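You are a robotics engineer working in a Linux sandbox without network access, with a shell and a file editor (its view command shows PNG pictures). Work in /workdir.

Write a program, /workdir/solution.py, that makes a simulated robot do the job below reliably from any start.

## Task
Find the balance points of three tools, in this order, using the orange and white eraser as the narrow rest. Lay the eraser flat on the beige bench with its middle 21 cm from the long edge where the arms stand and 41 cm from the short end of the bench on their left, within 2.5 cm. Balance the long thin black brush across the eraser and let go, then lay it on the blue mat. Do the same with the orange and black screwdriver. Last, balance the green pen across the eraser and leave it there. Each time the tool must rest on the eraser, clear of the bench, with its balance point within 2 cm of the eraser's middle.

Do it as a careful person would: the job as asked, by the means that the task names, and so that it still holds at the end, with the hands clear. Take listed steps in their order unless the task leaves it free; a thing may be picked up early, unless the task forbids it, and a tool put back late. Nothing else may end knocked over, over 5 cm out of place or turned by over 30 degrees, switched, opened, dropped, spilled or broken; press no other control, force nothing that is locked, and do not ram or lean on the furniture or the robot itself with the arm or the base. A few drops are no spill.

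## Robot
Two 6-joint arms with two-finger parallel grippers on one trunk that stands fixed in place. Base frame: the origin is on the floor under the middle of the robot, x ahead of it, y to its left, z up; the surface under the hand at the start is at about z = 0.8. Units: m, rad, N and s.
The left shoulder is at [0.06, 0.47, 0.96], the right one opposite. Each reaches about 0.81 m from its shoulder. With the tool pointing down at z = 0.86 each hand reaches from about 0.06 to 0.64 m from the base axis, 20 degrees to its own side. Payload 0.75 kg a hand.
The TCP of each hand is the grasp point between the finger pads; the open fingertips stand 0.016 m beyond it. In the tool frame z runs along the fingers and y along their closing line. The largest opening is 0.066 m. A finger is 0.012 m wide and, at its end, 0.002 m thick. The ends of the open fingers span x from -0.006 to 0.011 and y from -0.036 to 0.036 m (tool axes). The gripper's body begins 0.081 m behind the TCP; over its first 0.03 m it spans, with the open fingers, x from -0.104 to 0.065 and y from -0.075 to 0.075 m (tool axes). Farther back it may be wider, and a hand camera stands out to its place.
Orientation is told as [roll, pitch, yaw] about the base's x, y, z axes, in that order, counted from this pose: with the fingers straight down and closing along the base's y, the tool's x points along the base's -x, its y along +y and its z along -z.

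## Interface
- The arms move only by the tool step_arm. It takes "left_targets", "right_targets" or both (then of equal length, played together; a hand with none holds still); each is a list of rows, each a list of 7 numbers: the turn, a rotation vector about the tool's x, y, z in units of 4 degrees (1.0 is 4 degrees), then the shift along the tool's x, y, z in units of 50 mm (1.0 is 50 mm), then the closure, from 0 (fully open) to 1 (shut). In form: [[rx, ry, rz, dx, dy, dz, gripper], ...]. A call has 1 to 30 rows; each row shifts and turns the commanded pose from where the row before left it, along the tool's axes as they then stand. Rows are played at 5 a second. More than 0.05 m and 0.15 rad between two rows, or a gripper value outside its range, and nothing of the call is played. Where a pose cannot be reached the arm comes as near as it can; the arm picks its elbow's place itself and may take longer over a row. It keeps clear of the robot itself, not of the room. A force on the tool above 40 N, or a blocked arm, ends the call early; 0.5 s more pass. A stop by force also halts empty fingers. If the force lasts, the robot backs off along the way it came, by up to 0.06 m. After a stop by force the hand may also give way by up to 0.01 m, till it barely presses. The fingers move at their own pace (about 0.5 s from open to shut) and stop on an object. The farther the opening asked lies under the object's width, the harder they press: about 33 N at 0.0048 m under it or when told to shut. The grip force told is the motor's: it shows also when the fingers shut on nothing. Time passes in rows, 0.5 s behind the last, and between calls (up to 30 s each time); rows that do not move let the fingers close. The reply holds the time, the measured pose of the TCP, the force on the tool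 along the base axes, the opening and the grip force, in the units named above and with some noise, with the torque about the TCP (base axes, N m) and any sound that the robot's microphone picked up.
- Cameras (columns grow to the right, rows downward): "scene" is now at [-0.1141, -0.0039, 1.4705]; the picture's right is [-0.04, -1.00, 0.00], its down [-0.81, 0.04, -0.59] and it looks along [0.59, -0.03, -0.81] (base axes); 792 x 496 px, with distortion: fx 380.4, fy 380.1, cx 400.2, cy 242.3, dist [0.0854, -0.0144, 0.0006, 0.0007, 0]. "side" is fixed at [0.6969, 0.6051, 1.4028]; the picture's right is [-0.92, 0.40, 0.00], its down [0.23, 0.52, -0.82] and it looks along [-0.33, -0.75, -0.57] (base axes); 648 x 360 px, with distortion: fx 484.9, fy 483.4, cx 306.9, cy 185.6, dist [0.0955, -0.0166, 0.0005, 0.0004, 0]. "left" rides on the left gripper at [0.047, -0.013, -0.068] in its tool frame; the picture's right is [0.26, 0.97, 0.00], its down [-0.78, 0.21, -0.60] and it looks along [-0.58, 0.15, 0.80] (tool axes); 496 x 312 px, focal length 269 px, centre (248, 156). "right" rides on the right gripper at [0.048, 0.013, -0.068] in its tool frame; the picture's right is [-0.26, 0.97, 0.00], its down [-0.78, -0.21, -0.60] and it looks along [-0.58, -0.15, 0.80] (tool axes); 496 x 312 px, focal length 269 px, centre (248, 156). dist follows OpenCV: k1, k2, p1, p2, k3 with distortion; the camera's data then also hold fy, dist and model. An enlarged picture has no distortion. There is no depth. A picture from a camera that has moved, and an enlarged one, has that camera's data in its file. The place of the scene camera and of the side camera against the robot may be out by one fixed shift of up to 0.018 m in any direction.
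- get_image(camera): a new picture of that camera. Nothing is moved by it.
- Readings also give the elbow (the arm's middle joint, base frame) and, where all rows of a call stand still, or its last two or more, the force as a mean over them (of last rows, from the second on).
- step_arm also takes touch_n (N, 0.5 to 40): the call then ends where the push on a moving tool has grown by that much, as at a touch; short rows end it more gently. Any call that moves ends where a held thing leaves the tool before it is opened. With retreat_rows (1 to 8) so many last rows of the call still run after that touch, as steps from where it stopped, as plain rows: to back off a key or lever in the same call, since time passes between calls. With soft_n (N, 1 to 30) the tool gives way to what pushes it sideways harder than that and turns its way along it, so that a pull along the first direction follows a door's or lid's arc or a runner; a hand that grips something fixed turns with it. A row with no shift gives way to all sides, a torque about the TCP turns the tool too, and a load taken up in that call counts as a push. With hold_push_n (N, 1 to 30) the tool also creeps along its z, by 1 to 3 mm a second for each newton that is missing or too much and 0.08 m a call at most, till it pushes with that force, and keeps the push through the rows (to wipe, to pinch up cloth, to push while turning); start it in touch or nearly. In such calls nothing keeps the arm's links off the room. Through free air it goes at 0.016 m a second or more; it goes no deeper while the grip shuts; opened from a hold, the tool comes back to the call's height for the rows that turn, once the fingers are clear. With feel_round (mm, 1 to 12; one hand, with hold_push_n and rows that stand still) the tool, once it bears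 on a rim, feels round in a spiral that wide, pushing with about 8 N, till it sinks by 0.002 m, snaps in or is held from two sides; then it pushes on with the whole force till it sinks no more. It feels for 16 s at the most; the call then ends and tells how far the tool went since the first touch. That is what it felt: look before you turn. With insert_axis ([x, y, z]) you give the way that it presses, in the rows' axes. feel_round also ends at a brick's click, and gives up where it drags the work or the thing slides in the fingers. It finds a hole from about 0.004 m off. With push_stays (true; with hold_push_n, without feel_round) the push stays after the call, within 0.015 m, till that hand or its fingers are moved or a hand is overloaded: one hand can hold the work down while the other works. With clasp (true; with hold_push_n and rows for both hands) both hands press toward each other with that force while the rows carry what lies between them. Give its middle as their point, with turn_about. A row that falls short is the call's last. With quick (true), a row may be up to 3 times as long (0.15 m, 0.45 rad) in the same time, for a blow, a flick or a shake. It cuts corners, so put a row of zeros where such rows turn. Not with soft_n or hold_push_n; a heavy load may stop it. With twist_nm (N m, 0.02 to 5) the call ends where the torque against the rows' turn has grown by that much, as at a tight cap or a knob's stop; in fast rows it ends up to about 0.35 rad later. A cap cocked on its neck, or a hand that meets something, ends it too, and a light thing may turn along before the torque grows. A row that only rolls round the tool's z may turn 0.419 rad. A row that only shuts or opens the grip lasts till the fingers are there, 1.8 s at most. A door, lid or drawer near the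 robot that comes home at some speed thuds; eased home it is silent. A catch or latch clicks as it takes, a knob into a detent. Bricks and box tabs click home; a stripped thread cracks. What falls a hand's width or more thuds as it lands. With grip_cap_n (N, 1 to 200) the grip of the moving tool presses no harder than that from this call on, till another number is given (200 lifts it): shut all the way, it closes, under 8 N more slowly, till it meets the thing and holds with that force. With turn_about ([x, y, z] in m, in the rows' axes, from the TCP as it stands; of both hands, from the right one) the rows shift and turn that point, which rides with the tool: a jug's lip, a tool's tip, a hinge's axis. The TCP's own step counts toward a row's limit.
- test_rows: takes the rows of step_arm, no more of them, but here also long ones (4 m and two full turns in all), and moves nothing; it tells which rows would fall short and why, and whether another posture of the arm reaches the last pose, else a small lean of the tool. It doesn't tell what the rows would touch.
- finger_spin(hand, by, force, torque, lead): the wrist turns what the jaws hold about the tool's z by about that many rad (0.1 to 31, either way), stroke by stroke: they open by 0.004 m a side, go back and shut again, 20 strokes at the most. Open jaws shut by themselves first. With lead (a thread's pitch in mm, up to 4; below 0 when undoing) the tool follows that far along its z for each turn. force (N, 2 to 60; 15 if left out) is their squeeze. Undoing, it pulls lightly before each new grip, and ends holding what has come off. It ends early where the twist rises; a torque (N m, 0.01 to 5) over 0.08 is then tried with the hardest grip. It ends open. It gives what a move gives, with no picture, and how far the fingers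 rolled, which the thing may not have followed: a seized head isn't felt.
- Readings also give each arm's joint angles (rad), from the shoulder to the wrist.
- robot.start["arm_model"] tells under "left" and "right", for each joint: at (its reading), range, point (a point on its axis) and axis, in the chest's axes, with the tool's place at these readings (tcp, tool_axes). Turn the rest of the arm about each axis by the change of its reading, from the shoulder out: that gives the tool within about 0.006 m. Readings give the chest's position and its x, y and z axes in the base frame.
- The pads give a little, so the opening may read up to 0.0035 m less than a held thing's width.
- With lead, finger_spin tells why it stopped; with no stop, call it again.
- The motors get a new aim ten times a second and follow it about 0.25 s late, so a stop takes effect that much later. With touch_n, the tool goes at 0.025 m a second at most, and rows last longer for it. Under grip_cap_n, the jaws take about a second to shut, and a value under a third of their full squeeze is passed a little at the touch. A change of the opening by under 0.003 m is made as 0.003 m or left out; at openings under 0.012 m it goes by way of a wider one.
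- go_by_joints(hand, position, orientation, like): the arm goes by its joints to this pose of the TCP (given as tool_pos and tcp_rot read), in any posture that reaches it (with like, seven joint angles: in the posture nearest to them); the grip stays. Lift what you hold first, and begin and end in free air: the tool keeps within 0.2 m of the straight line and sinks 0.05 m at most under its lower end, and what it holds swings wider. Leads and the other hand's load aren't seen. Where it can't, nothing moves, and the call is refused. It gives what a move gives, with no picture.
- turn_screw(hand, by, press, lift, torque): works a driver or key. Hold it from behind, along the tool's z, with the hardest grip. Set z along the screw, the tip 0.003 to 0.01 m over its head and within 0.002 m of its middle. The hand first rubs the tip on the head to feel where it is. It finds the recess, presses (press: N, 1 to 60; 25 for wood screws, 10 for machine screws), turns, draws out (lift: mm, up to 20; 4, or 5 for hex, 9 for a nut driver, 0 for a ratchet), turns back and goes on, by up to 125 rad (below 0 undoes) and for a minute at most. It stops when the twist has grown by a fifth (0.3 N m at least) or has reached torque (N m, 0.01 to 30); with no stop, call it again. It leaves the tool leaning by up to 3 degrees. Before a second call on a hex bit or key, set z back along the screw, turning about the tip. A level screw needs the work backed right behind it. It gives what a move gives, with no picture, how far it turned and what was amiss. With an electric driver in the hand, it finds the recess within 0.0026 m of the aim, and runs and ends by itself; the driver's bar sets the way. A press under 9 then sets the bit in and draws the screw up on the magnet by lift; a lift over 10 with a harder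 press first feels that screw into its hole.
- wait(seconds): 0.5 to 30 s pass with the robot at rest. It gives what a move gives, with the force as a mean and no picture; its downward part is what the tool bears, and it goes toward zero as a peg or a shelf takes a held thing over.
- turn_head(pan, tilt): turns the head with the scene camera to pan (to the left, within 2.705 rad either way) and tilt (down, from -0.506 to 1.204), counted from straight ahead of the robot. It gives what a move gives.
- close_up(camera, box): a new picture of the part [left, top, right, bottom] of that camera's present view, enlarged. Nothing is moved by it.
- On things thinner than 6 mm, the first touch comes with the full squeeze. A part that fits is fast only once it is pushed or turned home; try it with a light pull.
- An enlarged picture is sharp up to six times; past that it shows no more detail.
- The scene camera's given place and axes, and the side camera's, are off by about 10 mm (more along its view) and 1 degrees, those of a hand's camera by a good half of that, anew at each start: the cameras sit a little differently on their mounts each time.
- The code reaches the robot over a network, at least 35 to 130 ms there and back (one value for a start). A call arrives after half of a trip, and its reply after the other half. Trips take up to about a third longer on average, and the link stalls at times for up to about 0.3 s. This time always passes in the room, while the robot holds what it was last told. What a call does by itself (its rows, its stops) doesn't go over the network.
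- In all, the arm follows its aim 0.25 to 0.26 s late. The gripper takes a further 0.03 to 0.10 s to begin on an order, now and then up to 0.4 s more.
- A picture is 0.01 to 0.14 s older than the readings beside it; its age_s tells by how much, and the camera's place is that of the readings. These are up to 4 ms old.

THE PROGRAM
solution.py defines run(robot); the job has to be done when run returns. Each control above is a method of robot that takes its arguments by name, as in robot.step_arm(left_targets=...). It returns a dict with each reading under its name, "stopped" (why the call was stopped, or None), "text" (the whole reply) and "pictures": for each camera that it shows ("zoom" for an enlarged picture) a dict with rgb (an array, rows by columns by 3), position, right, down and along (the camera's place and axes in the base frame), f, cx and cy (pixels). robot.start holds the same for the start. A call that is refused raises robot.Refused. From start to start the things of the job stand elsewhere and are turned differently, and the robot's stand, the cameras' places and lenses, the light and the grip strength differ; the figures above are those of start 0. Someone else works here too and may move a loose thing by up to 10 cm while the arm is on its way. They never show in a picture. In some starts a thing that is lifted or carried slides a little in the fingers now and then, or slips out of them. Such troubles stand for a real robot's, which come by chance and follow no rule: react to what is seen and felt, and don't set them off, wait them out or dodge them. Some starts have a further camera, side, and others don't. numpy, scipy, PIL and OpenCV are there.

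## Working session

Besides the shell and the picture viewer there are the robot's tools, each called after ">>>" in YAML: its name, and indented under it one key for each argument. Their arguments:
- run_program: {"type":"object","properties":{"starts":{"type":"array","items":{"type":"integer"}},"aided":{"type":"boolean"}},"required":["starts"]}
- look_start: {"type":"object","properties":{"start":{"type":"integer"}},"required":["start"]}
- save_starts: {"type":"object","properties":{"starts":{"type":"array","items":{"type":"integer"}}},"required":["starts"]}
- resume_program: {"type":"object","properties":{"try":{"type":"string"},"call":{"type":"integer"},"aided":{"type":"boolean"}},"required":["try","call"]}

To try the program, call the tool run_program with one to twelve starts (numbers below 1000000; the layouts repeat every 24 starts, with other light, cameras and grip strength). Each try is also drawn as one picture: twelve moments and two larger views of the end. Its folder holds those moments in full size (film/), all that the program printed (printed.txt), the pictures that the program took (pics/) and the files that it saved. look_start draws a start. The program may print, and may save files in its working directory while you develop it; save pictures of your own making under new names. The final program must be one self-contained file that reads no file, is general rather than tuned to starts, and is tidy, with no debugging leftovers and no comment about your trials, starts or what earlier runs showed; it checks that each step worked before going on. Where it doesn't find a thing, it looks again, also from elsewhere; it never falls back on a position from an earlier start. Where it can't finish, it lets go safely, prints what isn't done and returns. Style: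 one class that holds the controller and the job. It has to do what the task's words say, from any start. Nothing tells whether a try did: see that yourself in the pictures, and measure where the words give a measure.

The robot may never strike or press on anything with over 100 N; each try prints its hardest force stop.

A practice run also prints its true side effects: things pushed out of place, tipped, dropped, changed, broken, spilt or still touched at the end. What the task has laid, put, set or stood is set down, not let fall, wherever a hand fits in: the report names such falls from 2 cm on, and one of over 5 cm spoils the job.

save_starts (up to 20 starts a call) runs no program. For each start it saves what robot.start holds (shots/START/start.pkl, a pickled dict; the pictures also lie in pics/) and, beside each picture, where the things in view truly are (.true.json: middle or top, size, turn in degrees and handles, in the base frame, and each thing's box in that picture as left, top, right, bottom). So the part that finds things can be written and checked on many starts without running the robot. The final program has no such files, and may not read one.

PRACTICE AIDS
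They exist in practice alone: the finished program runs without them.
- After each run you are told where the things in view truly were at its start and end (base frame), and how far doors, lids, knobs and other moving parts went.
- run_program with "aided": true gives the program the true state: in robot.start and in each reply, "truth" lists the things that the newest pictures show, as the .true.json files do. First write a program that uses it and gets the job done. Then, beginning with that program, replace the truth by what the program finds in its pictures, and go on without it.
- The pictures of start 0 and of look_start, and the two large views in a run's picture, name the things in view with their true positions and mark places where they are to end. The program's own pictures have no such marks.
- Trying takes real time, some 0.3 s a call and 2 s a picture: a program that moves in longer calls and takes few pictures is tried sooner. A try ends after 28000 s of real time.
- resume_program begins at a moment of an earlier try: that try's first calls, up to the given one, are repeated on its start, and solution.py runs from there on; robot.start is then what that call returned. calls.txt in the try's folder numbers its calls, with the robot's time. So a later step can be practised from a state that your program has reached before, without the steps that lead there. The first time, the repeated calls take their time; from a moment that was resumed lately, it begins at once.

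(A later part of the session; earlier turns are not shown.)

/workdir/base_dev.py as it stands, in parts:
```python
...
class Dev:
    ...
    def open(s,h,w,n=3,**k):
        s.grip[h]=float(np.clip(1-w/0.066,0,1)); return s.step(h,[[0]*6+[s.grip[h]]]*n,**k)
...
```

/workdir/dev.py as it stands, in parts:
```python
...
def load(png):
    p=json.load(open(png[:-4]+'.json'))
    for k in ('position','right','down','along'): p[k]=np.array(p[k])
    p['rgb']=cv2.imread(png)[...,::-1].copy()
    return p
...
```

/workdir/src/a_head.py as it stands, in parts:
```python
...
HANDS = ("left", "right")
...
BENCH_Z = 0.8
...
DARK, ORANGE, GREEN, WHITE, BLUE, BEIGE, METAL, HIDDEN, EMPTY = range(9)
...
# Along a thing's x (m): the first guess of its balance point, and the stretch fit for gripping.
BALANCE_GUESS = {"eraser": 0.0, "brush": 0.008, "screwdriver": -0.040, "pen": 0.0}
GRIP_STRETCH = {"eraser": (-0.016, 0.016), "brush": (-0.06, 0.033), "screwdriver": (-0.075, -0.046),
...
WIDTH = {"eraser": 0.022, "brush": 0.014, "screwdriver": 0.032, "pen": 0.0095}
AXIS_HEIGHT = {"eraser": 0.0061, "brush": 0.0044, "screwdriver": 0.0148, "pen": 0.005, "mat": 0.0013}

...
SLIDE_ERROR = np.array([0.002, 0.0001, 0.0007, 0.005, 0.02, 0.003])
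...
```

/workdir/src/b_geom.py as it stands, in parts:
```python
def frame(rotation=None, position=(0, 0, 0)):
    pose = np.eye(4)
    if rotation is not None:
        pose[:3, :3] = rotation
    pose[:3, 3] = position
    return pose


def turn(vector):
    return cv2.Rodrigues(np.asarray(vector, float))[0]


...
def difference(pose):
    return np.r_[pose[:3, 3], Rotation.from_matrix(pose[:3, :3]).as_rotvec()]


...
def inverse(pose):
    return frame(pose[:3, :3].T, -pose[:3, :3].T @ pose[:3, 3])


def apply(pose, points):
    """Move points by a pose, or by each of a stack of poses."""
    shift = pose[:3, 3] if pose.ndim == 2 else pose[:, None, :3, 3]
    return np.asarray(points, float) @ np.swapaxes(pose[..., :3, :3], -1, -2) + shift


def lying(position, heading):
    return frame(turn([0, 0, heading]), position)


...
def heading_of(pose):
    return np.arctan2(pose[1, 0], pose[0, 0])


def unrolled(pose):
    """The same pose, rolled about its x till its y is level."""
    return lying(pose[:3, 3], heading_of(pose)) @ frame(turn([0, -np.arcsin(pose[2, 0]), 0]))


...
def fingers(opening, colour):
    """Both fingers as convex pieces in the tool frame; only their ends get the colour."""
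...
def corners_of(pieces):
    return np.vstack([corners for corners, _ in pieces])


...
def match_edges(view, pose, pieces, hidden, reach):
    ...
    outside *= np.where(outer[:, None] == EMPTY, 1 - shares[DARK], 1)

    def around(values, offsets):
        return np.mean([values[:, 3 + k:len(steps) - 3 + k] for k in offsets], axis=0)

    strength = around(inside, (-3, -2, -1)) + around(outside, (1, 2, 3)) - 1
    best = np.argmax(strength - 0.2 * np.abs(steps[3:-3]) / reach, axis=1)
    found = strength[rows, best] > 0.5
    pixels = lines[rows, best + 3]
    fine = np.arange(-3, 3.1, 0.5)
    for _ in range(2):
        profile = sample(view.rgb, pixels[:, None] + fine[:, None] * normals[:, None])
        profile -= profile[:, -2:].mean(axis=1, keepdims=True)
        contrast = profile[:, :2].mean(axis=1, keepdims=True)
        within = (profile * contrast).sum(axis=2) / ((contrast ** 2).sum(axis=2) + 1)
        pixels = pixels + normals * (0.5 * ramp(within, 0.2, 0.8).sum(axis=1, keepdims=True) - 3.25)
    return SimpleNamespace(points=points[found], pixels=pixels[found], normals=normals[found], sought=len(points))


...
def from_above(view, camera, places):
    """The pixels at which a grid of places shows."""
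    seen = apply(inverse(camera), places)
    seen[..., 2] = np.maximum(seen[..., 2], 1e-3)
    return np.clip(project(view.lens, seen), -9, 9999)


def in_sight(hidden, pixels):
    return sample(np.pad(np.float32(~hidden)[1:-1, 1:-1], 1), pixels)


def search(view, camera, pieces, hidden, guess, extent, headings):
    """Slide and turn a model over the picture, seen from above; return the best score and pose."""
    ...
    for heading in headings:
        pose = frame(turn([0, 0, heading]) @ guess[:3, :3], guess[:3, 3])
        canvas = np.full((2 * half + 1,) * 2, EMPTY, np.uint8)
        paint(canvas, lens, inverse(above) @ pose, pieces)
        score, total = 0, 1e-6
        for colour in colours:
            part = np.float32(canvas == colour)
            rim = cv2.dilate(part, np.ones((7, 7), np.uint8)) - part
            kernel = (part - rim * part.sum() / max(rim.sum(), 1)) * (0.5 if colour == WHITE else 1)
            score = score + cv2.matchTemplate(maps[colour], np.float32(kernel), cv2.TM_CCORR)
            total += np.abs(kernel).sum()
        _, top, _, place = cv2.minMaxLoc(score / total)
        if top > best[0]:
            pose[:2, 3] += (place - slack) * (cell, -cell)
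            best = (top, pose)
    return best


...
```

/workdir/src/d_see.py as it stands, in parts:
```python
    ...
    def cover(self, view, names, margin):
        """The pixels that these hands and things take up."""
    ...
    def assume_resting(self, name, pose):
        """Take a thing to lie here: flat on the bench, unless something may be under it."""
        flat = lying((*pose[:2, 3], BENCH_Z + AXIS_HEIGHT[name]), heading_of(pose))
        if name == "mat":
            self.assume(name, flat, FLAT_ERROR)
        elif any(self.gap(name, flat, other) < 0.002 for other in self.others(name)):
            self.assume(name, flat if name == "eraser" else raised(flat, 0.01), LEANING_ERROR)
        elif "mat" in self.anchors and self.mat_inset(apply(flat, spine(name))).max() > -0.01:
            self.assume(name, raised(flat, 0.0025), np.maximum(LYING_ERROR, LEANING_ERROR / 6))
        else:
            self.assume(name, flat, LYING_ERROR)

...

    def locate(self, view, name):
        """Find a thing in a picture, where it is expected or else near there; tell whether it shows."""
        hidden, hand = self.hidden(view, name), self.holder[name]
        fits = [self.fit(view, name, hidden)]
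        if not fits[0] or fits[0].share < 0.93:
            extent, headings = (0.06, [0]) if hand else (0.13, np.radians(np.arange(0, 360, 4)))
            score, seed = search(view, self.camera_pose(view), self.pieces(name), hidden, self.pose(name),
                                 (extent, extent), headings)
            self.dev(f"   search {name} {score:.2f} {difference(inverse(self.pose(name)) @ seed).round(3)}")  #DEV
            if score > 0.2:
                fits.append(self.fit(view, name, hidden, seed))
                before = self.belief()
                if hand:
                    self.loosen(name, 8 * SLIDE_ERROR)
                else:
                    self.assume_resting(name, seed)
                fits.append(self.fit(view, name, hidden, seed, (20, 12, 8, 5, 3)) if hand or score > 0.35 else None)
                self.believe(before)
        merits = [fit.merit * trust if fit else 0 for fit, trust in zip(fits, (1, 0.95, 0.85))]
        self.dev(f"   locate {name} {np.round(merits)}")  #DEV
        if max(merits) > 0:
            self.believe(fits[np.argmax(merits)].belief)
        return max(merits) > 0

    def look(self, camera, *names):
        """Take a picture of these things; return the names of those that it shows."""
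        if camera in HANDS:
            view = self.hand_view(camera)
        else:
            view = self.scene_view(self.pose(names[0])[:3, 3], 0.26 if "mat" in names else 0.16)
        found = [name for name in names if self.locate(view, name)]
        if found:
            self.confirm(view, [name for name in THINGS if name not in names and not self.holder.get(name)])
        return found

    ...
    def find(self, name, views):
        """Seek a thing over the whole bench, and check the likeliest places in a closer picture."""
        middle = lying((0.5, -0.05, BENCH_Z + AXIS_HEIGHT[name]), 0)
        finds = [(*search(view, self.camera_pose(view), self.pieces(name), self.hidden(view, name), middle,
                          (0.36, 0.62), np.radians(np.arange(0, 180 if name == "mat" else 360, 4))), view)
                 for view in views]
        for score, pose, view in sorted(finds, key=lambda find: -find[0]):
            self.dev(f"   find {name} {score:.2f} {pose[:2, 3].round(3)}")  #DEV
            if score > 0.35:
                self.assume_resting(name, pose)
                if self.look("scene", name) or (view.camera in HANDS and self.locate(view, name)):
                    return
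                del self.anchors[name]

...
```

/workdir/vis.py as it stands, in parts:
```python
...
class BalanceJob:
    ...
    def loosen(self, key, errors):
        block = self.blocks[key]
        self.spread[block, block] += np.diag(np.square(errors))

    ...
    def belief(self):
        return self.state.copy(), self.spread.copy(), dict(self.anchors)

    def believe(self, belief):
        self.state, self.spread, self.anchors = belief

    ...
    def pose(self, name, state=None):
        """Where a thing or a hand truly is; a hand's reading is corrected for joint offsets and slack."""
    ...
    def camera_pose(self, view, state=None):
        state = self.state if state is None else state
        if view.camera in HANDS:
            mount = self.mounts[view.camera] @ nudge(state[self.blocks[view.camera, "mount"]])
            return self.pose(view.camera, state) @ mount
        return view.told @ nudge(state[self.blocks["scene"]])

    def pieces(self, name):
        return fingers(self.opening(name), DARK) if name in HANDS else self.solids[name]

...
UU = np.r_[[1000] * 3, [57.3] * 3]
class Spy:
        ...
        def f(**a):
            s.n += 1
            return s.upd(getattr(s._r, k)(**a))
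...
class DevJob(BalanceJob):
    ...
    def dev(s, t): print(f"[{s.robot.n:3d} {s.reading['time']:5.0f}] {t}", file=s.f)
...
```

View /workdir/start0/pics/000_scene.png

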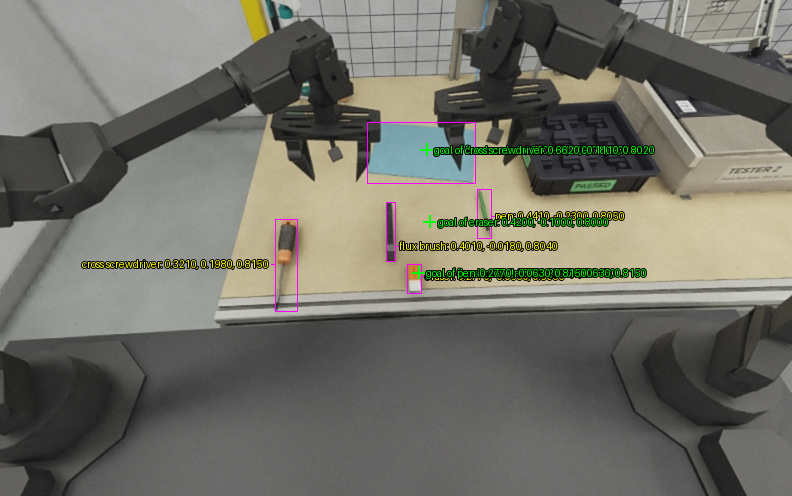

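```bash
cd /workdir && for s in 0 3 7; do echo == $s; grep "screwdriver" runs/007_start$s/dev.txt | grep -v "fit\|locate\|search\|MISSED" | grep "look\|BAL\|plan" | sed 's/  */ /g' | cut -c1-175 | awk 'NR<=44' ; done | awk 'NR<=92'
```

```text
== 0
[ 9 10] look scene screwdriver [313.9 211.4 814.8] h-179.9 p-0.1 ERR [-7.1 13.4 -0.2] h0.1 tilt 0 [0.8, 0.831]
[228 234] plan screwdriver->eraser cost 16.5 left at [-68.8 0. 8.3] way 1.0 tilt 40 open 60 goal [ 428.5 -144.3 827. ] h-91 q [[0.94, -0.33, 1.74, 2.65], [0.78, -0.66, 0.79, 1
[228 234] plan screwdriver->bench cost 1.4 left at [-49. 0. 7.] way -1.0 tilt 0 open 60 goal [318.3 68.4 814.6] h90 q [[1.59, 0.02, 0.91, -0.73], [1.06, 0.0, 1.15, 0.52]] (0.0
[231 242] look left screwdriver [321.4 200. 815.1] h-179.3 p-1.0 ERR [0.4 2. 0.1] h0.7 tilt 0 [0.8, 0.831]
[234 245] look left screwdriver [322.2 199.9 815.1] h-179.4 p-1.0 ERR [1.2 1.9 0.1] h0.6 tilt 0 [0.8, 0.831]
[240 252] look left screwdriver [322.2 199.9 815.1] h-179.4 p-1.0 ERR [1.2 1.9 0.1] h0.6 tilt 0 [0.8, 0.831]
[253 265] look left screwdriver [324.6 199.1 836.4] h-178.8 p-2.6 ERR [ 1.6 3.1 -2.6] h0.2 tilt 2 [0.821, 0.856] inhand [47.6 -0.6 6.8] [-0.2 1. ]
[254 265] look scene screwdriver [324. 199. 836.5] h-178.6 p-2.2 ERR [ 1. 3. -2.5] h0.4 tilt 2 [0.821, 0.857] inhand [47.7 -0.6 6.6] [-0.3 0.8]
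[257 273] look left screwdriver [323.3 66.8 840. ] h89.8 p-2.0 ERR [ 2.3 4.8 -3. ] h0.8 tilt 1 [0.827, 0.86] inhand [47.4 -0.6 7.3] [-0.2 1.7]
[258 273] look scene screwdriver [320.9 65.6 844.1] h89.6 p-2.2 ERR [-0.1 3.6 1.1] h0.6 tilt 1 [0.827, 0.86] inhand [47.4 -0.7 7.3] [-0.2 1.8]
[275 290] look left screwdriver [314. 70.7 815.2] h89.8 p-0.3 ERR [3. 1.7 0.2] h0.8 tilt 0 [0.8, 0.831]
[276 290] look scene screwdriver [313. 71.7 815.1] h90.5 p-0.6 ERR [2. 2.7 0.1] h1.5 tilt 0 [0.8, 0.831]
[276 290] plan screwdriver->eraser cost 1.3 right at [-63. 0. 8.1] way 1.0 tilt 10 open 60 goal [425. -59.5 827. ] h90 q [[1.1, 0.09, 0.99, -0.57], [1.28, 0.16, 0.96, -0.95]] 
[279 299] look right screwdriver [313.3 71.5 814.9] h90.4 p-0.7 ERR [ 2.3 2.5 -0.1] h1.4 tilt 0 [0.8, 0.831]
[282 302] look right screwdriver [313.3 71.3 814.7] h90.4 p-0.8 ERR [ 2.3 2.3 -0.3] h1.4 tilt 0 [0.8, 0.831]
[295 318] look scene screwdriver [315.9 -14.6 814.8] h90.7 p-0.0 ERR [ 2.9 3.4 -0.2] h2.7 tilt 0 [0.8, 0.831]
[298 318] plan screwdriver->eraser cost 0.9 right at [-61. 0. 7.] way 1.0 tilt 0 open 60 goal [425. -60.1 827. ] h90 q [[1.34, 0.0, 1.02, -0.59], [1.14, 0.0, 1.14, -0.81]] (0.
[300 323] look right screwdriver [315.7 -14.9 814.7] h90.1 p-0.3 ERR [ 2.7 3.1 -0.3] h2.1 tilt 0 [0.8, 0.831]
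[303 327] look right screwdriver [315.6 -15. 814.7] h89.8 p-0.5 ERR [ 2.6 3. -0.3] h1.8 tilt 0 [0.8, 0.831]
[308 332] look right screwdriver [315.6 -15.2 814.7] h89.6 p-0.6 ERR [ 2.6 2.8 -0.3] h1.6 tilt 0 [0.8, 0.831]
[320 344] look right screwdriver [317.9 -13.2 835.1] h88.3 p-2.7 ERR [ 2.9 1.8 -1.9] h0.3 tilt 1 [0.82, 0.853] inhand [-59.6 -0.4 5.3] [-1.2 2.6]
[321 344] look scene screwdriver [318.8 -12. 834.8] h87.9 p-2.9 ERR [ 3.8 3. -2.2] h-0.1 tilt 1 [0.82, 0.853] inhand [-59.9 -0.5 5.3] [-1.2 2.6]
[324 348] look right screwdriver [426. -56.1 848.7] h89.9 p0.3 ERR [ 4. 2.9 -2.3] h-0.1 tilt 4 [0.828, 0.873] inhand [-59.4 -0.6 5.2] [-1.3 2.8]
[325 348] look scene screwdriver [425.4 -55.4 848.5] h90.0 p0.6 ERR [ 3.4 3.6 -2.5] h0.0 tilt 4 [0.828, 0.873] inhand [-59.5 -0.6 5.2] [-1.3 2.7]
[328 352] look right screwdriver [425.6 -59.8 833.9] h89.7 p0.1 ERR [ 3.6 4.2 -2.1] h-0.3 tilt 4 [0.814, 0.858] inhand [-59.3 -0.6 5.2] [-1.4 3.1]
[329 352] look scene screwdriver [425.2 -59.5 834.1] h89.9 p0.4 ERR [ 3.2 4.5 -1.9] h-0.1 tilt 4 [0.814, 0.858] inhand [-59.4 -0.6 5.2] [-1.4 2.9]
[348 372] look right screwdriver [425.8 -58.6 820.8] h90.1 p-10.0 ERR [ 3.8 1.4 -2.2] h0.1 tilt 6 [0.797, 0.849]
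[349 372] look scene screwdriver [426.5 -57.5 818.9] h90.0 p-9.8 ERR [ 4.5 2.5 -4.1] h-0.0 tilt 6 [0.797, 0.849]
[349 372] BAL screwdriver False under -0.6 pitch -9.8 eraser at [-39.4 2.3] true [-42. 1.] tilt 6 [0.797, 0.849]
[349 372] plan screwdriver->eraser cost 1.3 right at [-55. 0. 8.1] way 1.0 tilt 10 open 60 goal [425.6 -67.6 827. ] h90 q [[1.14, -0.04, 1.1, -0.77], [1.28, 0.16, 0.96, -0.94]
[351 374] look right screwdriver [426.5 -57.5 818.9] h90.0 p-9.7 ERR [ 4.5 2.5 -4.1] h0.0 tilt 6 [0.797, 0.849]
[354 377] look right screwdriver [426.5 -57.5 819. ] h90.0 p-9.7 ERR [ 4.5 2.5 -4. ] h0.0 tilt 6 [0.797, 0.849]
[360 383] look right screwdriver [426.5 -57.5 819. ] h90.0 p-9.7 ERR [ 4.5 2.5 -4. ] h0.0 tilt 6 [0.797, 0.849]
[375 400] look right screwdriver [429.6 -54.9 839.7] h89.2 p-9.7 ERR [ 4.6 2.1 -4.3] h0.2 tilt 6 [0.818, 0.869] inhand [-52.6 0.1 14.5] [-0.8 10. ]
[376 400] look scene screwdriver [429.6 -54.6 839.4] h88.9 p-9.6 ERR [ 4.6 2.4 -4.6] h-0.1 tilt 6 [0.818, 0.869] inhand [-53. -0. 14.4] [-0.8 9.9]
[379 403] look right screwdriver [427.1 -64.1 847.4] h89.7 p0.2 ERR [ 4.1 2.9 -3.6] h-0.3 tilt 4 [0.828, 0.874] inhand [-52.6 0. 14.5] [-0.9 10.1]
[380 403] look scene screwdriver [427.2 -63.4 847.7] h89.8 p0.6 ERR [ 4.2 3.6 -3.3] h-0.2 tilt 4 [0.828, 0.874] inhand [-52.7 -0. 14.5] [-0.8 10. ]
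[386 410] look right screwdriver [424.4 -67.5 833.1] h89.8 p-0.3 ERR [ 4.4 3.5 -2.9] h-0.2 tilt 4 [0.814, 0.858] inhand [-52.3 0. 14.4] [-0.9 10.3]
[387 410] look scene screwdriver [424. -67.1 833.2] h89.9 p-0.0 ERR [ 4. 3.9 -2.8] h-0.1 tilt 4 [0.814, 0.858] inhand [-52.4 0. 14.4] [-0.9 10.2]
[402 426] look right screwdriver [425.4 -65.6 820.6] h90.6 p-10.3 ERR [ 3.4 1.4 -2.4] h-0.4 tilt 6 [0.797, 0.849]
[403 426] look scene screwdriver [426.2 -64. 819.3] h90.4 p-9.9 ERR [ 4.2 3. -3.7] h-0.6 tilt 6 [0.797, 0.849]
[403 426] BAL screwdriver False under -0.3 pitch -9.9 eraser at [-33. 4.3] true [-35. 1.6] tilt 6 [0.797, 0.849]
[403 426] plan screwdriver->eraser cost 1.8 right at [-47. 0. 8.1] way 1.0 tilt 10 open 60 goal [424.3 -75.7 827. ] h90 q [[1.18, -0.09, 1.05, -0.75], [1.28, 0.16, 0.96, -0.95
[405 428] look right screwdriver [426.2 -64. 819.3] h90.5 p-9.9 ERR [ 4.2 3. -3.7] h-0.5 tilt 6 [0.797, 0.849]
== 3
[ 9 9] look scene screwdriver [439.8 95.7 814.8] h-178.9 p-0.1 ERR [-2.2 9.7 -0.2] h1.1 tilt 0 [0.8, 0.831]
[173 178] plan screwdriver->eraser cost 13.7 left at [-41.2 0. 8.3] way -1.0 tilt 40 open 60 goal [421.7 -62.7 827. ] h91 q [[1.28, 0.95, 0.75, -1.59], [0.65, -0.59, 0.8, 0.98
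[173 178] plan screwdriver->bench cost 2.2 left at [-45.5 0. 8.7] way -1.0 tilt 18 open 60 goal [306.9 5.9 815.2] h90 q [[0.99, 0.33, 0.99, -0.99], [1.11, -0.2, 0.84, 0.61]] (
[176 187] look left screwdriver [437.4 83.6 814.3] h-179.6 p-1.4 ERR [-4.6 -2.4 -0.7] h0.4 tilt 0 [0.8, 0.831]
[179 190] look left screwdriver [436.2 84.4 814.3] h-179.5 p-1.4 ERR [-5.8 -1.6 -0.7] h0.5 tilt 0 [0.8, 0.831]
[185 196] look left screwdriver [436.2 84.5 814.3] h-179.5 p-1.4 ERR [-5.8 -1.5 -0.7] h0.5 tilt 0 [0.8, 0.831]
[200 212] look left screwdriver [438.6 80.1 836.8] h-179.5 p-2.0 ERR [-5.4 -0.9 -2.2] h1.5 tilt 1 [0.822, 0.855] inhand [47.9 0.6 2.3] [ 0.6 -17.6]
[201 212] look scene screwdriver [438. 80. 837.] h-180.0 p-1.8 ERR [-6. -1. -2.] h1.0 tilt 1 [0.822, 0.855] inhand [47.9 0.6 2.3] [ 0.7 -17.6]
[204 219] look left screwdriver [311.6 5.8 840.6] h90.7 p-1.4 ERR [-3.4 1.8 -2.4] h0.7 tilt 2 [0.825, 0.862] inhand [48. 0.7 3.1] [ 0.7 -16.6]
[205 219] look scene screwdriver [313.4 2.3 839.7] h90.4 p-1.3 ERR [-1.6 -0.7 -3.3] h0.4 tilt 2 [0.825, 0.862] inhand [47.8 0.8 3.5] [ 0.8 -16.5]
[230 244] look left screwdriver [307.1 7.4 815. ] h90.6 p-0.2 ERR [-0.9 0.4 -0. ] h0.6 tilt 0 [0.8, 0.831]
[231 244] look scene screwdriver [304.8 7.3 815.1] h91.5 p-0.5 ERR [-3.2 0.3 0.1] h1.5 tilt 0 [0.8, 0.831]
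[231 244] plan screwdriver->eraser cost 1.0 right at [-61. 0. 7.] way 1.0 tilt 0 open 60 goal [421.4 -60.6 827. ] h90 q [[1.26, -0.01, 1.06, -0.55], [1.15, 0.0, 1.13, -0.81]] 
[234 253] look right screwdriver [305. 7.1 814.7] h91.2 p-0.7 ERR [-3. 0.1 -0.3] h1.2 tilt 0 [0.8, 0.831]
[237 256] look right screwdriver [304.9 7.1 814.7] h91.0 p-0.8 ERR [-3.1 0.1 -0.3] h1.0 tilt 0 [0.8, 0.831]
[240 259] look right screwdriver [304.9 7. 814.7] h91.0 p-0.9 ERR [-3.1 0. -0.3] h1.0 tilt 0 [0.8, 0.831]
[250 269] look right screwdriver [306.8 8.9 838.1] h89.3 p-2.8 ERR [-2.2 -1.1 -0.9] h0.3 tilt 1 [0.822, 0.855] inhand [-60.4 -0.8 6.1] [-1.7 2.6]
[251 269] look scene screwdriver [306.6 10.3 838. ] h89.1 p-2.7 ERR [-2.4 0.3 -1. ] h0.1 tilt 1 [0.822, 0.855] inhand [-60.6 -0.8 6.1] [-1.7 2.6]
[254 273] look right screwdriver [422.4 -57.7 849.5] h90.2 p0.3 ERR [-2.6 0.3 -1.5] h0.2 tilt 4 [0.829, 0.874] inhand [-60.4 -0.9 6.1] [-1.8 2.9]
[255 273] look scene screwdriver [422.2 -56.6 849.8] h90.3 p0.6 ERR [-2.8 1.4 -1.2] h0.3 tilt 4 [0.829, 0.874] inhand [-60.5 -0.9 6.1] [-1.8 2.8]
[258 276] look right screwdriver [422. -61.7 832.4] h90.5 p-0.3 ERR [-3. 1.3 -1.6] h0.5 tilt 3 [0.813, 0.855] inhand [-60.2 -1. 6.1] [-1.9 3. ]
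[259 276] look scene screwdriver [421.7 -61.6 832.7] h90.7 p-0.1 ERR [-3.3 1.4 -1.3] h0.7 tilt 3 [0.813, 0.855] inhand [-60.3 -1. 6.1] [-1.9 2.9]
[276 294] look right screwdriver [425.7 -57.8 820.8] h90.7 p-10.1 ERR [-3.3 -1.8 -2.2] h0.7 tilt 6 [0.797, 0.849]
[277 294] look scene screwdriver [426.9 -55.7 819.6] h90.3 p-9.9 ERR [-2.1 0.3 -3.4] h0.3 tilt 6 [0.797, 0.849]
[277 294] BAL screwdriver False under -0.0 pitch -9.9 eraser at [-40.8 5.6] true [-43. 4.] tilt 6 [0.797, 0.849]
[277 294] plan screwdriver->eraser cost 1.1 right at [-55. 0. 8.1] way 1.0 tilt 10 open 60 goal [422.3 -67.4 827. ] h91 q [[1.14, -0.05, 1.1, -0.77], [1.28, 0.16, 0.96, -0.96]
[279 296] look right screwdriver [426.9 -55.9 819.5] h90.3 p-9.9 ERR [-2.1 0.1 -3.5] h0.3 tilt 6 [0.797, 0.849]
[282 299] look right screwdriver [426.8 -55.9 819.6] h90.3 p-10.0 ERR [-2.2 0.1 -3.4] h0.3 tilt 6 [0.797, 0.849]
[287 304] look right screwdriver [426.7 -56. 819.6] h90.3 p-10.0 ERR [-2.3 -0. -3.4] h0.3 tilt 6 [0.797, 0.849]
[301 318] look right screwdriver [430.5 -54.1 842.4] h90.6 p-9.5 ERR [-2.5 -1.1 -2.6] h-0.4 tilt 5 [0.82, 0.87] inhand [-50.8 0.7 18.6] [ 0.4 10.4]
[302 318] look scene screwdriver [431.7 -53.2 841.6] h90.5 p-9.5 ERR [-1.3 -0.2 -3.4] h-0.5 tilt 5 [0.82, 0.87] inhand [-51.5 0.6 18.6] [ 0.4 10.1]
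[305 322] look right screwdriver [424.8 -67.3 847.3] h90.8 p0.0 ERR [-1.2 -0.3 -3.7] h-0.2 tilt 4 [0.828, 0.873] inhand [-50.9 0.7 18.8] [ 0.5 10.4]
[306 322] look scene screwdriver [424.5 -66.5 847.6] h90.9 p0.4 ERR [-1.5 1.5 -2.4] h-0.1 tilt 4 [0.828, 0.873] inhand [-51. 0.7 18.8] [ 0.5 10.3]
[309 325] look right screwdriver [424.9 -67.4 832.3] h90.2 p0.0 ERR [-2.1 0.6 -2.7] h0.2 tilt 4 [0.813, 0.857] inhand [-50.9 0.8 19. ] [ 0.5 10.5]
[310 325] look scene screwdriver [424.7 -67.4 832.6] h90.4 p0.2 ERR [-2.3 1.6 -2.4] h0.4 tilt 4 [0.813, 0.857] inhand [-50.9 0.8 18.9] [ 0.5 10.4]
[326 342] look right screwdriver [422.8 -67.2 820. ] h90.5 p-10.3 ERR [-2.2 -2.2 -3. ] h0.5 tilt 6 [0.797, 0.849]
[327 342] look scene screwdriver [423.3 -65.9 819.7] h90.4 p-10.0 ERR [-1.7 -0.9 -3.3] h0.4 tilt 6 [0.797, 0.849]
[327 342] BAL screwdriver False under -0.2 pitch -10.0 eraser at [-30.6 1.4] true [-34. -1.] tilt 6 [0.797, 0.849]
[327 342] plan screwdriver->eraser cost 1.5 right at [-47. 0. 8.1] way 1.0 tilt 10 open 60 goal [423.2 -75.3 827. ] h91 q [[1.17, -0.06, 1.08, -0.76], [1.28, 0.16, 0.97, -0.96
[329 344] look right screwdriver [423.3 -66. 819.7] h90.3 p-10.1 ERR [-1.7 -1. -3.3] h0.3 tilt 6 [0.797, 0.849]
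[332 347] look right screwdriver [423.3 -66.1 819.8] h90.3 p-10.2 ERR [-1.7 -1.1 -3.2] h0.3 tilt 6 [0.797, 0.849]
[336 351] look right screwdriver [423.2 -66.2 819.8] h90.3 p-10.2 ERR [-1.8 -1.2 -3.2] h0.3 tilt 6 [0.797, 0.849]
[350 365] look right screwdriver [427. -62.9 840.6] h90.1 p-10.1 ERR [-1. -0.9 -3.4] h-0.9 tilt 6 [0.819, 0.869] inhand [-44.5 0.7 16.8] [ 0.3 10.2]
[351 365] look scene screwdriver [426.9 -62.4 841.2] h89.8 p-10.0 ERR [-1.1 -0.4 -2.8] h-1.2 tilt 6 [0.819, 0.869] inhand [-44.5 0.6 16.8] [ 0.2 10.2]
== 7
[ 9 9] look scene screwdriver [497.6 209.3 814.8] h-179.5 p-0.1 ERR [-25.4 19.3 -0.2] h0.5 tilt 0 [0.8, 0.831]
```

```bash
cd /workdir && python3 -c "
import json
for s in (0,1,2):
    t=json.load(open(f'shots/{s}/pics/000_scene.true.json'))
    for x in (t if isinstance(t,list) else t.get('things',t)):
        if any(k in x['name'] for k in ('screw','brush','pen','eraser')): print(x)
"; ls runs/007_start3 | head; grep -n "BAL" runs/007_start*/dev.txt
```

```text
{'name': 'eraser', 'centre': [0.277, -0.063, 0.806], 'size': [0.062, 0.022, 0.012], 'yaw': 180.0, 'tilt': 0, 'foot_top_z': [0.8, 0.812], 'box': [407, 264, 421, 293]}
{'name': 'flux brush', 'centre': [0.401, -0.018, 0.804], 'size': [0.16, 0.017, 0.009], 'yaw': 180.0, 'tilt': 0, 'foot_top_z': [0.8, 0.809], 'box': [386, 202, 395, 261]}
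{'name': 'cross screwdriver', 'centre': [0.321, 0.198, 0.815], 'size': [0.204, 0.034, 0.031], 'yaw': 180.0, 'tilt': 0, 'foot_top_z': [0.8, 0.831], 'handles': [[0.378, 0.198, 0.815]], 'box': [275, 219, 297, 311]}
{'name': 'pen', 'centre': [0.441, -0.23, 0.805], 'size': [0.142, 0.012, 0.01], 'yaw': 180.0, 'tilt': 0, 'foot_top_z': [0.8, 0.81], 'box': [477, 189, 491, 238]}
{'name': 'eraser', 'centre': [0.348, -0.079, 0.806], 'size': [0.062, 0.022, 0.012], 'yaw': 180.0, 'tilt': 0, 'foot_top_z': [0.8, 0.812], 'box': [428, 267, 438, 289]}
{'name': 'flux brush', 'centre': [0.36, 0.01, 0.804], 'size': [0.16, 0.017, 0.009], 'yaw': 180.0, 'tilt': 0, 'foot_top_z': [0.8, 0.809], 'box': [395, 250, 403, 301]}
{'name': 'cross screwdriver', 'centre': [0.4, 0.247, 0.815], 'size': [0.204, 0.034, 0.031], 'yaw': 180.0, 'tilt': 0, 'foot_top_z': [0.8, 0.831], 'handles': [[0.457, 0.247, 0.815]], 'box': [304, 230, 323, 295]}
{'name': 'pen', 'centre': [0.277, -0.381, 0.805], 'size': [0.142, 0.012, 0.01], 'yaw': 180.0, 'tilt': 0, 'foot_top_z': [0.8, 0.81], 'box': [549, 277, 571, 330]}
{'name': 'eraser', 'centre': [0.393, 0.002, 0.806], 'size': [0.062, 0.022, 0.012], 'yaw': 180.0, 'tilt': 0, 'foot_top_z': [0.8, 0.812], 'box': [338, 198, 352, 223]}
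{'name': 'flux brush', 'centre': [0.445, 0.04, 0.804], 'size': [0.16, 0.017, 0.009], 'yaw': 180.0, 'tilt': 0, 'foot_top_z': [0.8, 0.809], 'box': [320, 171, 333, 225]}
{'name': 'cross screwdriver', 'centre': [0.325, 0.13, 0.815], 'size': [0.204, 0.034, 0.031], 'yaw': 180.0, 'tilt': 0, 'foot_top_z': [0.8, 0.831], 'handles': [[0.382, 0.13, 0.815]], 'box': [278, 203, 295, 289]}
{'name': 'pen', 'centre': [0.432, -0.216, 0.805], 'size': [0.142, 0.012, 0.01], 'yaw': 180.0, 'tilt': 0, 'foot_top_z': [0.8, 0.81], 'box': [424, 161, 440, 205]}
calls.txt
dev.txt
film
film.png
ov
ov_000_left.jpg
ov_000_right.jpg
ov_006_scene.jpg
ov_007_scene.jpg
ov_008_scene.jpg
runs/007_start0/dev.txt:301:[126   131] BAL brush False under 0.8 pitch 7.1 eraser at [ 25.5 -24.3] true [ 28. -24.] tilt 7 [0.8, 0.828]
runs/007_start0/dev.txt:433:[184   189] BAL brush True under 12.3 pitch 0.3 eraser at [0.3 0.9] true [1. 1.] tilt 0 [0.812, 0.821]
runs/007_start0/dev.txt:833:[349   372] BAL screwdriver False under -0.6 pitch -9.8 eraser at [-39.4   2.3] true [-42.   1.] tilt 6 [0.797, 0.849]
runs/007_start0/dev.txt:990:[403   426] BAL screwdriver False under -0.3 pitch -9.9 eraser at [-33.    4.3] true [-35.    1.6] tilt 6 [0.797, 0.849]
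runs/007_start0/dev.txt:1145:[460   482] BAL screwdriver False under -0.3 pitch -10.9 eraser at [-22.9   2.4] true [-26.    0.5] tilt 7 [0.797, 0.852]
runs/007_start0/dev.txt:1302:[517   538] BAL screwdriver True under 9.1 pitch -0.3 eraser at [-16.9   4.1] true [-16.   4.] tilt 4 [0.806, 0.849]
runs/007_start0/dev.txt:1541:[620   648] BAL pen True under 12.7 pitch -0.2 eraser at [ 2.5 -2.7] true [ 3.  -0.9] tilt 0 [0.812, 0.822]
runs/007_start3/dev.txt:323:[125   130] BAL brush True under 12.6 pitch -0.2 eraser at [-6.5 -0.8] true [-7.  -1.1] tilt 0 [0.812, 0.821]
runs/007_start3/dev.txt:660:[277   294] BAL screwdriver False under -0.0 pitch -9.9 eraser at [-40.8   5.6] true [-43.   4.] tilt 6 [0.797, 0.849]
runs/007_start3/dev.txt:805:[327   342] BAL screwdriver False under -0.2 pitch -10.0 eraser at [-30.6   1.4] true [-34.  -1.] tilt 6 [0.797, 0.849]
runs/007_start3/dev.txt:953:[378   390] BAL screwdriver False under 1.6 pitch -12.8 eraser at [-22.9  -2.1] true [-27.    1.5] tilt 7 [0.797, 0.852]
runs/007_start3/dev.txt:1103:[429   438] BAL screwdriver True under 9.2 pitch -0.6 eraser at [-17.9   8.3] true [-17.9   9.5] tilt 22 [0.801, 0.854]
runs/007_start3/dev.txt:1335:[523   533] BAL pen True under 12.9 pitch -0.0 eraser at [-0.2  0.7] true [0. 2.] tilt 36 [0.808, 0.824]
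runs/007_start7/dev.txt:375:[137   145] BAL brush False under 0.8 pitch 6.7 eraser at [27.8 23.8] true [29. 24.] tilt 7 [0.8, 0.828]
runs/007_start7/dev.txt:505:[195   199] BAL brush True under 11.4 pitch 0.2 eraser at [-1.7  2.2] true [-1.  3.] tilt 0 [0.812, 0.821]
runs/007_start7/dev.txt:860:[364   378] BAL screwdriver False under -0.8 pitch -9.7 eraser at [-39.8   4.6] true [-43.   2.] tilt 6 [0.797, 0.849]
runs/007_start7/dev.txt:1014:[422   435] BAL screwdriver False under -0.5 pitch -9.8 eraser at [-31.2   1.7] true [-34.   -0.4] tilt 6 [0.797, 0.849]
runs/007_start7/dev.txt:1162:[475   485] BAL screwdriver False under -1.8 pitch -11.1 eraser at [-26.6   6.9] true [-29.5   9.5] tilt 23 [0.791, 0.856]
runs/007_start7/dev.txt:1312:[529   536] BAL screwdriver True under 6.9 pitch 0.7 eraser at [-14.7   1.2] true [-13.2   3.3] tilt 23 [0.798, 0.857]
runs/007_start7/dev.txt:1549:[627   635] BAL pen True under 12.2 pitch -0.2 eraser at [ 2.7 -1.4] true [2. 0.] tilt 0 [0.812, 0.822]
```

```bash
cd /workdir && cp -r src src_007 && python3 - <<'EOF'
import re
def sub(f, a, b, n=1):
    s = open('src/'+f).read()
    assert s.count(a) >= 1, (f, a)
    assert n == 0 or s.count(a) == n, (f, a, s.count(a))
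    open('src/'+f, 'w').write(s.replace(a, b))

# constants
sub('a_head.py', '"brush": 0.008, "screwdriver": -0.040', '"brush": -0.001, "screwdriver": -0.015')
sub('a_head.py', '"screwdriver": 0.0148, "pen": 0.005, "mat": 0.0013}', '"screwdriver": 0.0123, "pen": 0.005, "mat": 0.0013}\nREST_PITCH = {"screwdriver": -0.06}')
# geometry
sub('b_geom.py', '''def lying(position, heading):
    return frame(turn([0, 0, heading]), position)
''', '''def lying(position, heading, pitch=0.0):
    return frame(turn([0, 0, heading]) @ turn([0, -pitch, 0]), position)


def resting(name, foot, heading):
    """A thing's pose when it lies by itself on a level surface, with its middle over this point."""
    return lying(np.add(foot, (0, 0, AXIS_HEIGHT[name])), heading, REST_PITCH.get(name, 0.0))
''')
sub('b_geom.py', '''def unrolled(pose):
    """The same pose, rolled about its x till its y is level."""
    return lying(pose[:3, 3], heading_of(pose)) @ frame(turn([0, -np.arcsin(pose[2, 0]), 0]))
''', '''def pitch_of(pose):
    return np.arcsin(pose[2, 0])


def unrolled(pose):
    """The same pose, rolled about its x till its y is level."""
    return lying(pose[:3, 3], heading_of(pose), pitch_of(pose))
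''')
sub('b_geom.py', '''    pixels = lines[rows, best + 3]
''', '''    sought = found | (inner != WHITE) | (shares[BEIGE, :, reach + 6] > 0.5)
    pixels = lines[rows, best + 3]
''')
sub('b_geom.py', 'normals=normals[found], sought=len(points))', 'normals=normals[found], sought=sought.sum())')
sub('b_geom.py', '''            kernel = (part - rim * part.sum() / max(rim.sum(), 1)) * (0.5 if colour == WHITE else 1)
''', '''            inside, outside = (0.6, 0.4) if colour == WHITE else (1, 1)
            kernel = inside * part - outside * rim * part.sum() / max(rim.sum(), 1)
''')
# seeing
sub('d_see.py', '''        flat = lying((*pose[:2, 3], BENCH_Z + AXIS_HEIGHT[name]), heading_of(pose))
''', '''        flat = resting(name, (*pose[:2, 3], BENCH_Z), heading_of(pose))
''')
sub('d_see.py', '''        middle = lying((0.5, -0.05, BENCH_Z + AXIS_HEIGHT[name]), 0)
''', '''        middle = resting(name, (0.5, -0.05, BENCH_Z), 0)
''')
s = open('src/d_see.py').read()
a = s.index('    def locate(self'); b = s.index('    def look(self')
s = s[:a] + '''    def in_full_view(self, view, name, pose):
        pixels = from_above(view, self.camera_pose(view), apply(pose, corners_of(self.solids[name]))[None])
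        return in_sight(self.cover(view, HANDS, 0), pixels).mean() > (0.4 if name == "mat" else 0.9)

    def fit_afresh(self, view, name, hidden, seed):
        """Fit a thing that has left its place, or has slid in the fingers."""
        before = self.belief()
        if self.holder[name]:
            self.loosen(name, 8 * SLIDE_ERROR)
        else:
            self.assume_resting(name, seed)
        fit = self.fit(view, name, hidden, seed, (20, 12, 8, 5, 3))
        self.believe(before)
        return fit

    def locate(self, view, name):
        """Find a thing in a picture, where it is expected or else near there; tell whether it shows."""
        hidden, hand = self.hidden(view, name), self.holder[name]
        stayed, moved = self.fit(view, name, hidden), None
        if not stayed or stayed.share < 0.93:
            extent, headings = (0.06, [0]) if hand else (0.13, np.radians(np.arange(0, 360, 4)))
            score, seed = search(view, self.camera_pose(view), self.pieces(name), hidden, self.pose(name),
                                 (extent, extent), headings)
            self.dev(f"   search {name} {score:.2f} {difference(inverse(self.pose(name)) @ seed) * UU}")  #DEV
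            if score > 0.2:
                stayed = best_fit(stayed, self.fit(view, name, hidden, seed))
            if score > (0.2 if hand else 0.35):
                seeds = [seed] if hand else [seed, resting(name, seed[:3, 3] * (1, 1, 0) + (0, 0, BENCH_Z), heading_of(seed) + np.pi)]
                moved = best_fit(*(self.fit_afresh(view, name, hidden, seed) for seed in seeds))
        self.dev(f"   locate {name} {[f and (round(f.merit), round(f.share, 2)) for f in (stayed, moved)]}")  #DEV
        fit = stayed
        if moved and (not stayed or stayed.merit < 0.85 * moved.merit):
            if hand or self.in_full_view(view, name, moved.pose):
                fit = moved
            elif stayed and stayed.share < 0.85:
                fit = None
        if fit:
            self.believe(fit.belief)
        return bool(fit)

''' + s[b:]
open('src/d_see.py', 'w').write(s)
EOF
grep -n "brush" runs/007_start3/dev.txt | sed 's/  */ /g' | cut -c1-170 | sed -n 1,75p
```

```text
21:[ 10 9] find brush 0.69 [0.3 0. ]
22:[ 11 9] fit scene brush 238/272 m1
23:[ 11 9] search brush 0.73 [-0. 0. 0. 0. 0. 0.]
24:[ 11 9] fit scene brush 239/273 m1
25:[ 11 9] fit scene brush 238/272 m1
26:[ 11 9] locate brush [221. 211. 188.]
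29:[ 11 9] look scene brush [319.4 10.5 804.4] h-178.9 p0.0 ERR [13.4 3.5 0.4] h1.1 tilt 0 [0.8, 0.809]
34:[ 12 9] fit scene brush 201/214 m1
59:[ 15 18] fit right brush 47/47 m10
71:[ 17 20] fit right brush 43/44 m1
78:[ 20 23] fit right brush 44/44 m3
88:[ 26 30] fit right brush 43/50 m1
104:[ 40 43] fit right brush 56/60 m1
109:[ 41 43] fit scene brush 167/173 m2
120:[ 45 46] fit scene brush 96/96 m2
144:[ 64 63] fit scene brush 119/119 m1
146:[ 64 63] plan brush->eraser cost 1.1 right at [30. 0. 11.6] way -1.0 tilt 0 open 42 goal [425.5 -96.5 816.6] h-89 q [[1.07, 0.0, 1.14, 1.12], [1.16, 0.0, 1.12, -0.84]
148:[ 66 66] fit right brush 125/136 m2
149:[ 66 66] search brush 0.74 [-0. -0. 0. 0. 0. 0.]
150:[ 66 66] fit right brush 125/136 m2
151:[ 66 66] fit right brush 125/136 m0
152:[ 66 66] locate brush [120. 114. 102.]
157:[ 66 66] look right brush [305. 3. 805.] h-179.2 p0.2 ERR [-1. -4. 1.] h0.8 tilt 0 [0.8, 0.809]
159:[ 69 70] fit right brush 154/156 m0
160:[ 69 70] locate brush [153.]
165:[ 69 70] look right brush [304.9 2.8 805. ] h-179.2 p0.2 ERR [-1.1 -4.2 1. ] h0.8 tilt 0 [0.8, 0.809]
170:[ 74 75] search brush 0.49 [-0.1 0.1 0. 0. 0. 3.1]
171:[ 74 75] fit right brush 54/54 m0
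172:[ 74 75] locate brush [ 0. 0. 46.]
174:[ 74 75] look right brush [410. -60.1 806.8] h2.7 p0.2 ERR [34. -0.1 2.8] h-178.3 tilt 0 [0.8, 0.809]
178:[ 78 81] plan brush->eraser cost 1.2 right at [-13. 0. 11.6] way 1.0 tilt 0 open 34 goal [ 424. -111.2 816.6] h91 q [[1.0, -0.0, 1.17, 0.84], [1.16, 0.0, 1.12, -0.83]
180:[ 80 83] fit right brush 112/139 m5
181:[ 80 83] search brush 0.64 [ 0. -0. 0. 0. 0. 0.]
182:[ 80 83] fit right brush 112/139 m5
183:[ 80 83] fit right brush 113/139 m2
184:[ 80 83] locate brush [98. 94. 85.]
187:[ 80 83] look right brush [415.1 -61.9 805.8] h2.1 p-0.4 ERR [39.1 -1.9 1.8] h-178.9 tilt 0 [0.8, 0.809]
189:[ 83 87] fit right brush 103/140 m0
190:[ 83 87] search brush 0.47 [-0. 0. -0. 0. 0. 0.]
191:[ 83 87] fit right brush 104/141 m0
192:[ 83 87] fit right brush 104/141 m0
193:[ 83 87] locate brush [84. 81. 73.]
196:[ 83 87] look right brush [414.8 -62.1 805.7] h2.0 p-0.5 ERR [38.8 -2.1 1.7] h-179.0 tilt 0 [0.8, 0.809]
199:[ 86 91] fit right brush 141/191 m0
200:[ 86 91] search brush 0.51 [-0. 0. -0. 0. 0. 0.]
201:[ 86 91] fit right brush 141/191 m0
202:[ 86 91] fit right brush 137/191 m1
203:[ 86 91] locate brush [116. 110. 94.]
206:[ 86 91] look right brush [414.9 -62.1 805.7] h2.0 p-0.6 ERR [38.9 -2.1 1.7] h-179.0 tilt 0 [0.8, 0.809]
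212:[ 93 97] pre-grip right w33.4 g0.0 tips 8.1 F[-2.3, -3.6, -6.2] brush [414.9 -62.1 805.7] h2.0 p-0.6 ERR [38.9 -2.1 1.7] h-179.0 tilt 0 [0.8, 0.809] TRUE [0.376, -0.0
213:[ 95 99] gripped right w13.1 g19.5 tips 10.0 F[9.2, 10.9, -0.4] brush [415. -57.7 807.6] h1.6 p-0.6 ERR [39. -2.7 1.6] h179.6 tilt 0 [0.802, 0.811] inhand [-10.1 -0. 
215:[ 97 101] fit right brush 97/127 m2
216:[ 97 101] search brush 0.34 [-0. 0. 0. 0. 0. 0.]
217:[ 97 101] fit right brush 99/129 m2
218:[ 97 101] fit right brush 97/128 m1
219:[ 97 101] locate brush [82. 80. 69.]
221:[ 97 101] look right brush [418.1 -54.6 833. ] h2.9 p-0.4 ERR [40.1 -1.6 2. ] h-179.1 tilt 1 [0.825, 0.837] inhand [-10.5 0. 18.5] [1. 1.1]
222:[ 98 101] fit scene brush 87/101 m1
223:[ 98 101] search brush 0.47 [-0. 0. -0. 0. 0. 0.]
224:[ 98 101] fit scene brush 111/116 m34
225:[ 98 101] fit scene brush 130/148 m8
226:[ 98 101] locate brush [ 80. 103. 103.]
230:[ 98 101] look scene brush [413.7 -54.3 830.9] h3.8 p5.4 ERR [35.7 -1.3 -0.1] h-178.2 tilt 1 [0.825, 0.837] inhand [-6.1 0. 18.6] [ 1.9 -3.8]
233:[101 108] fit right brush 97/129 m1
234:[101 108] search brush 0.36 [ 0. 0. -0. 0. 0. 0.]
235:[101 108] fit right brush 96/127 m1
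236:[101 108] fit right brush 97/126 m0
237:[101 108] locate brush [81. 76. 70.]
244:[101 108] look right brush [ 429. -107.3 839.1] h90.8 p-0.2 ERR [ 2. 33.7 -2.9] h-178.2 tilt 4 [0.832, 0.852] inhand [-7.2 0.1 18.2] [ 1.9 -2.9]
246:[102 108] fit scene brush 124/219 m17
247:[102 108] search brush 0.42 [-0. -0. -0. 0. 0. 0.]
248:[102 108] fit scene brush 85/211 m5
249:[102 108] fit scene brush 138/197 m6
250:[102 108] locate brush [76. 0. 92.]
254:[102 108] look scene brush [ 428.5 -142.6 843.1] h90.2 p-3.2 ERR [ 1.5 -1.6 1.1] h-178.8 tilt 4 [0.832, 0.852] inhand [28.5 0.1 16.3] [1.2 0.2]
```

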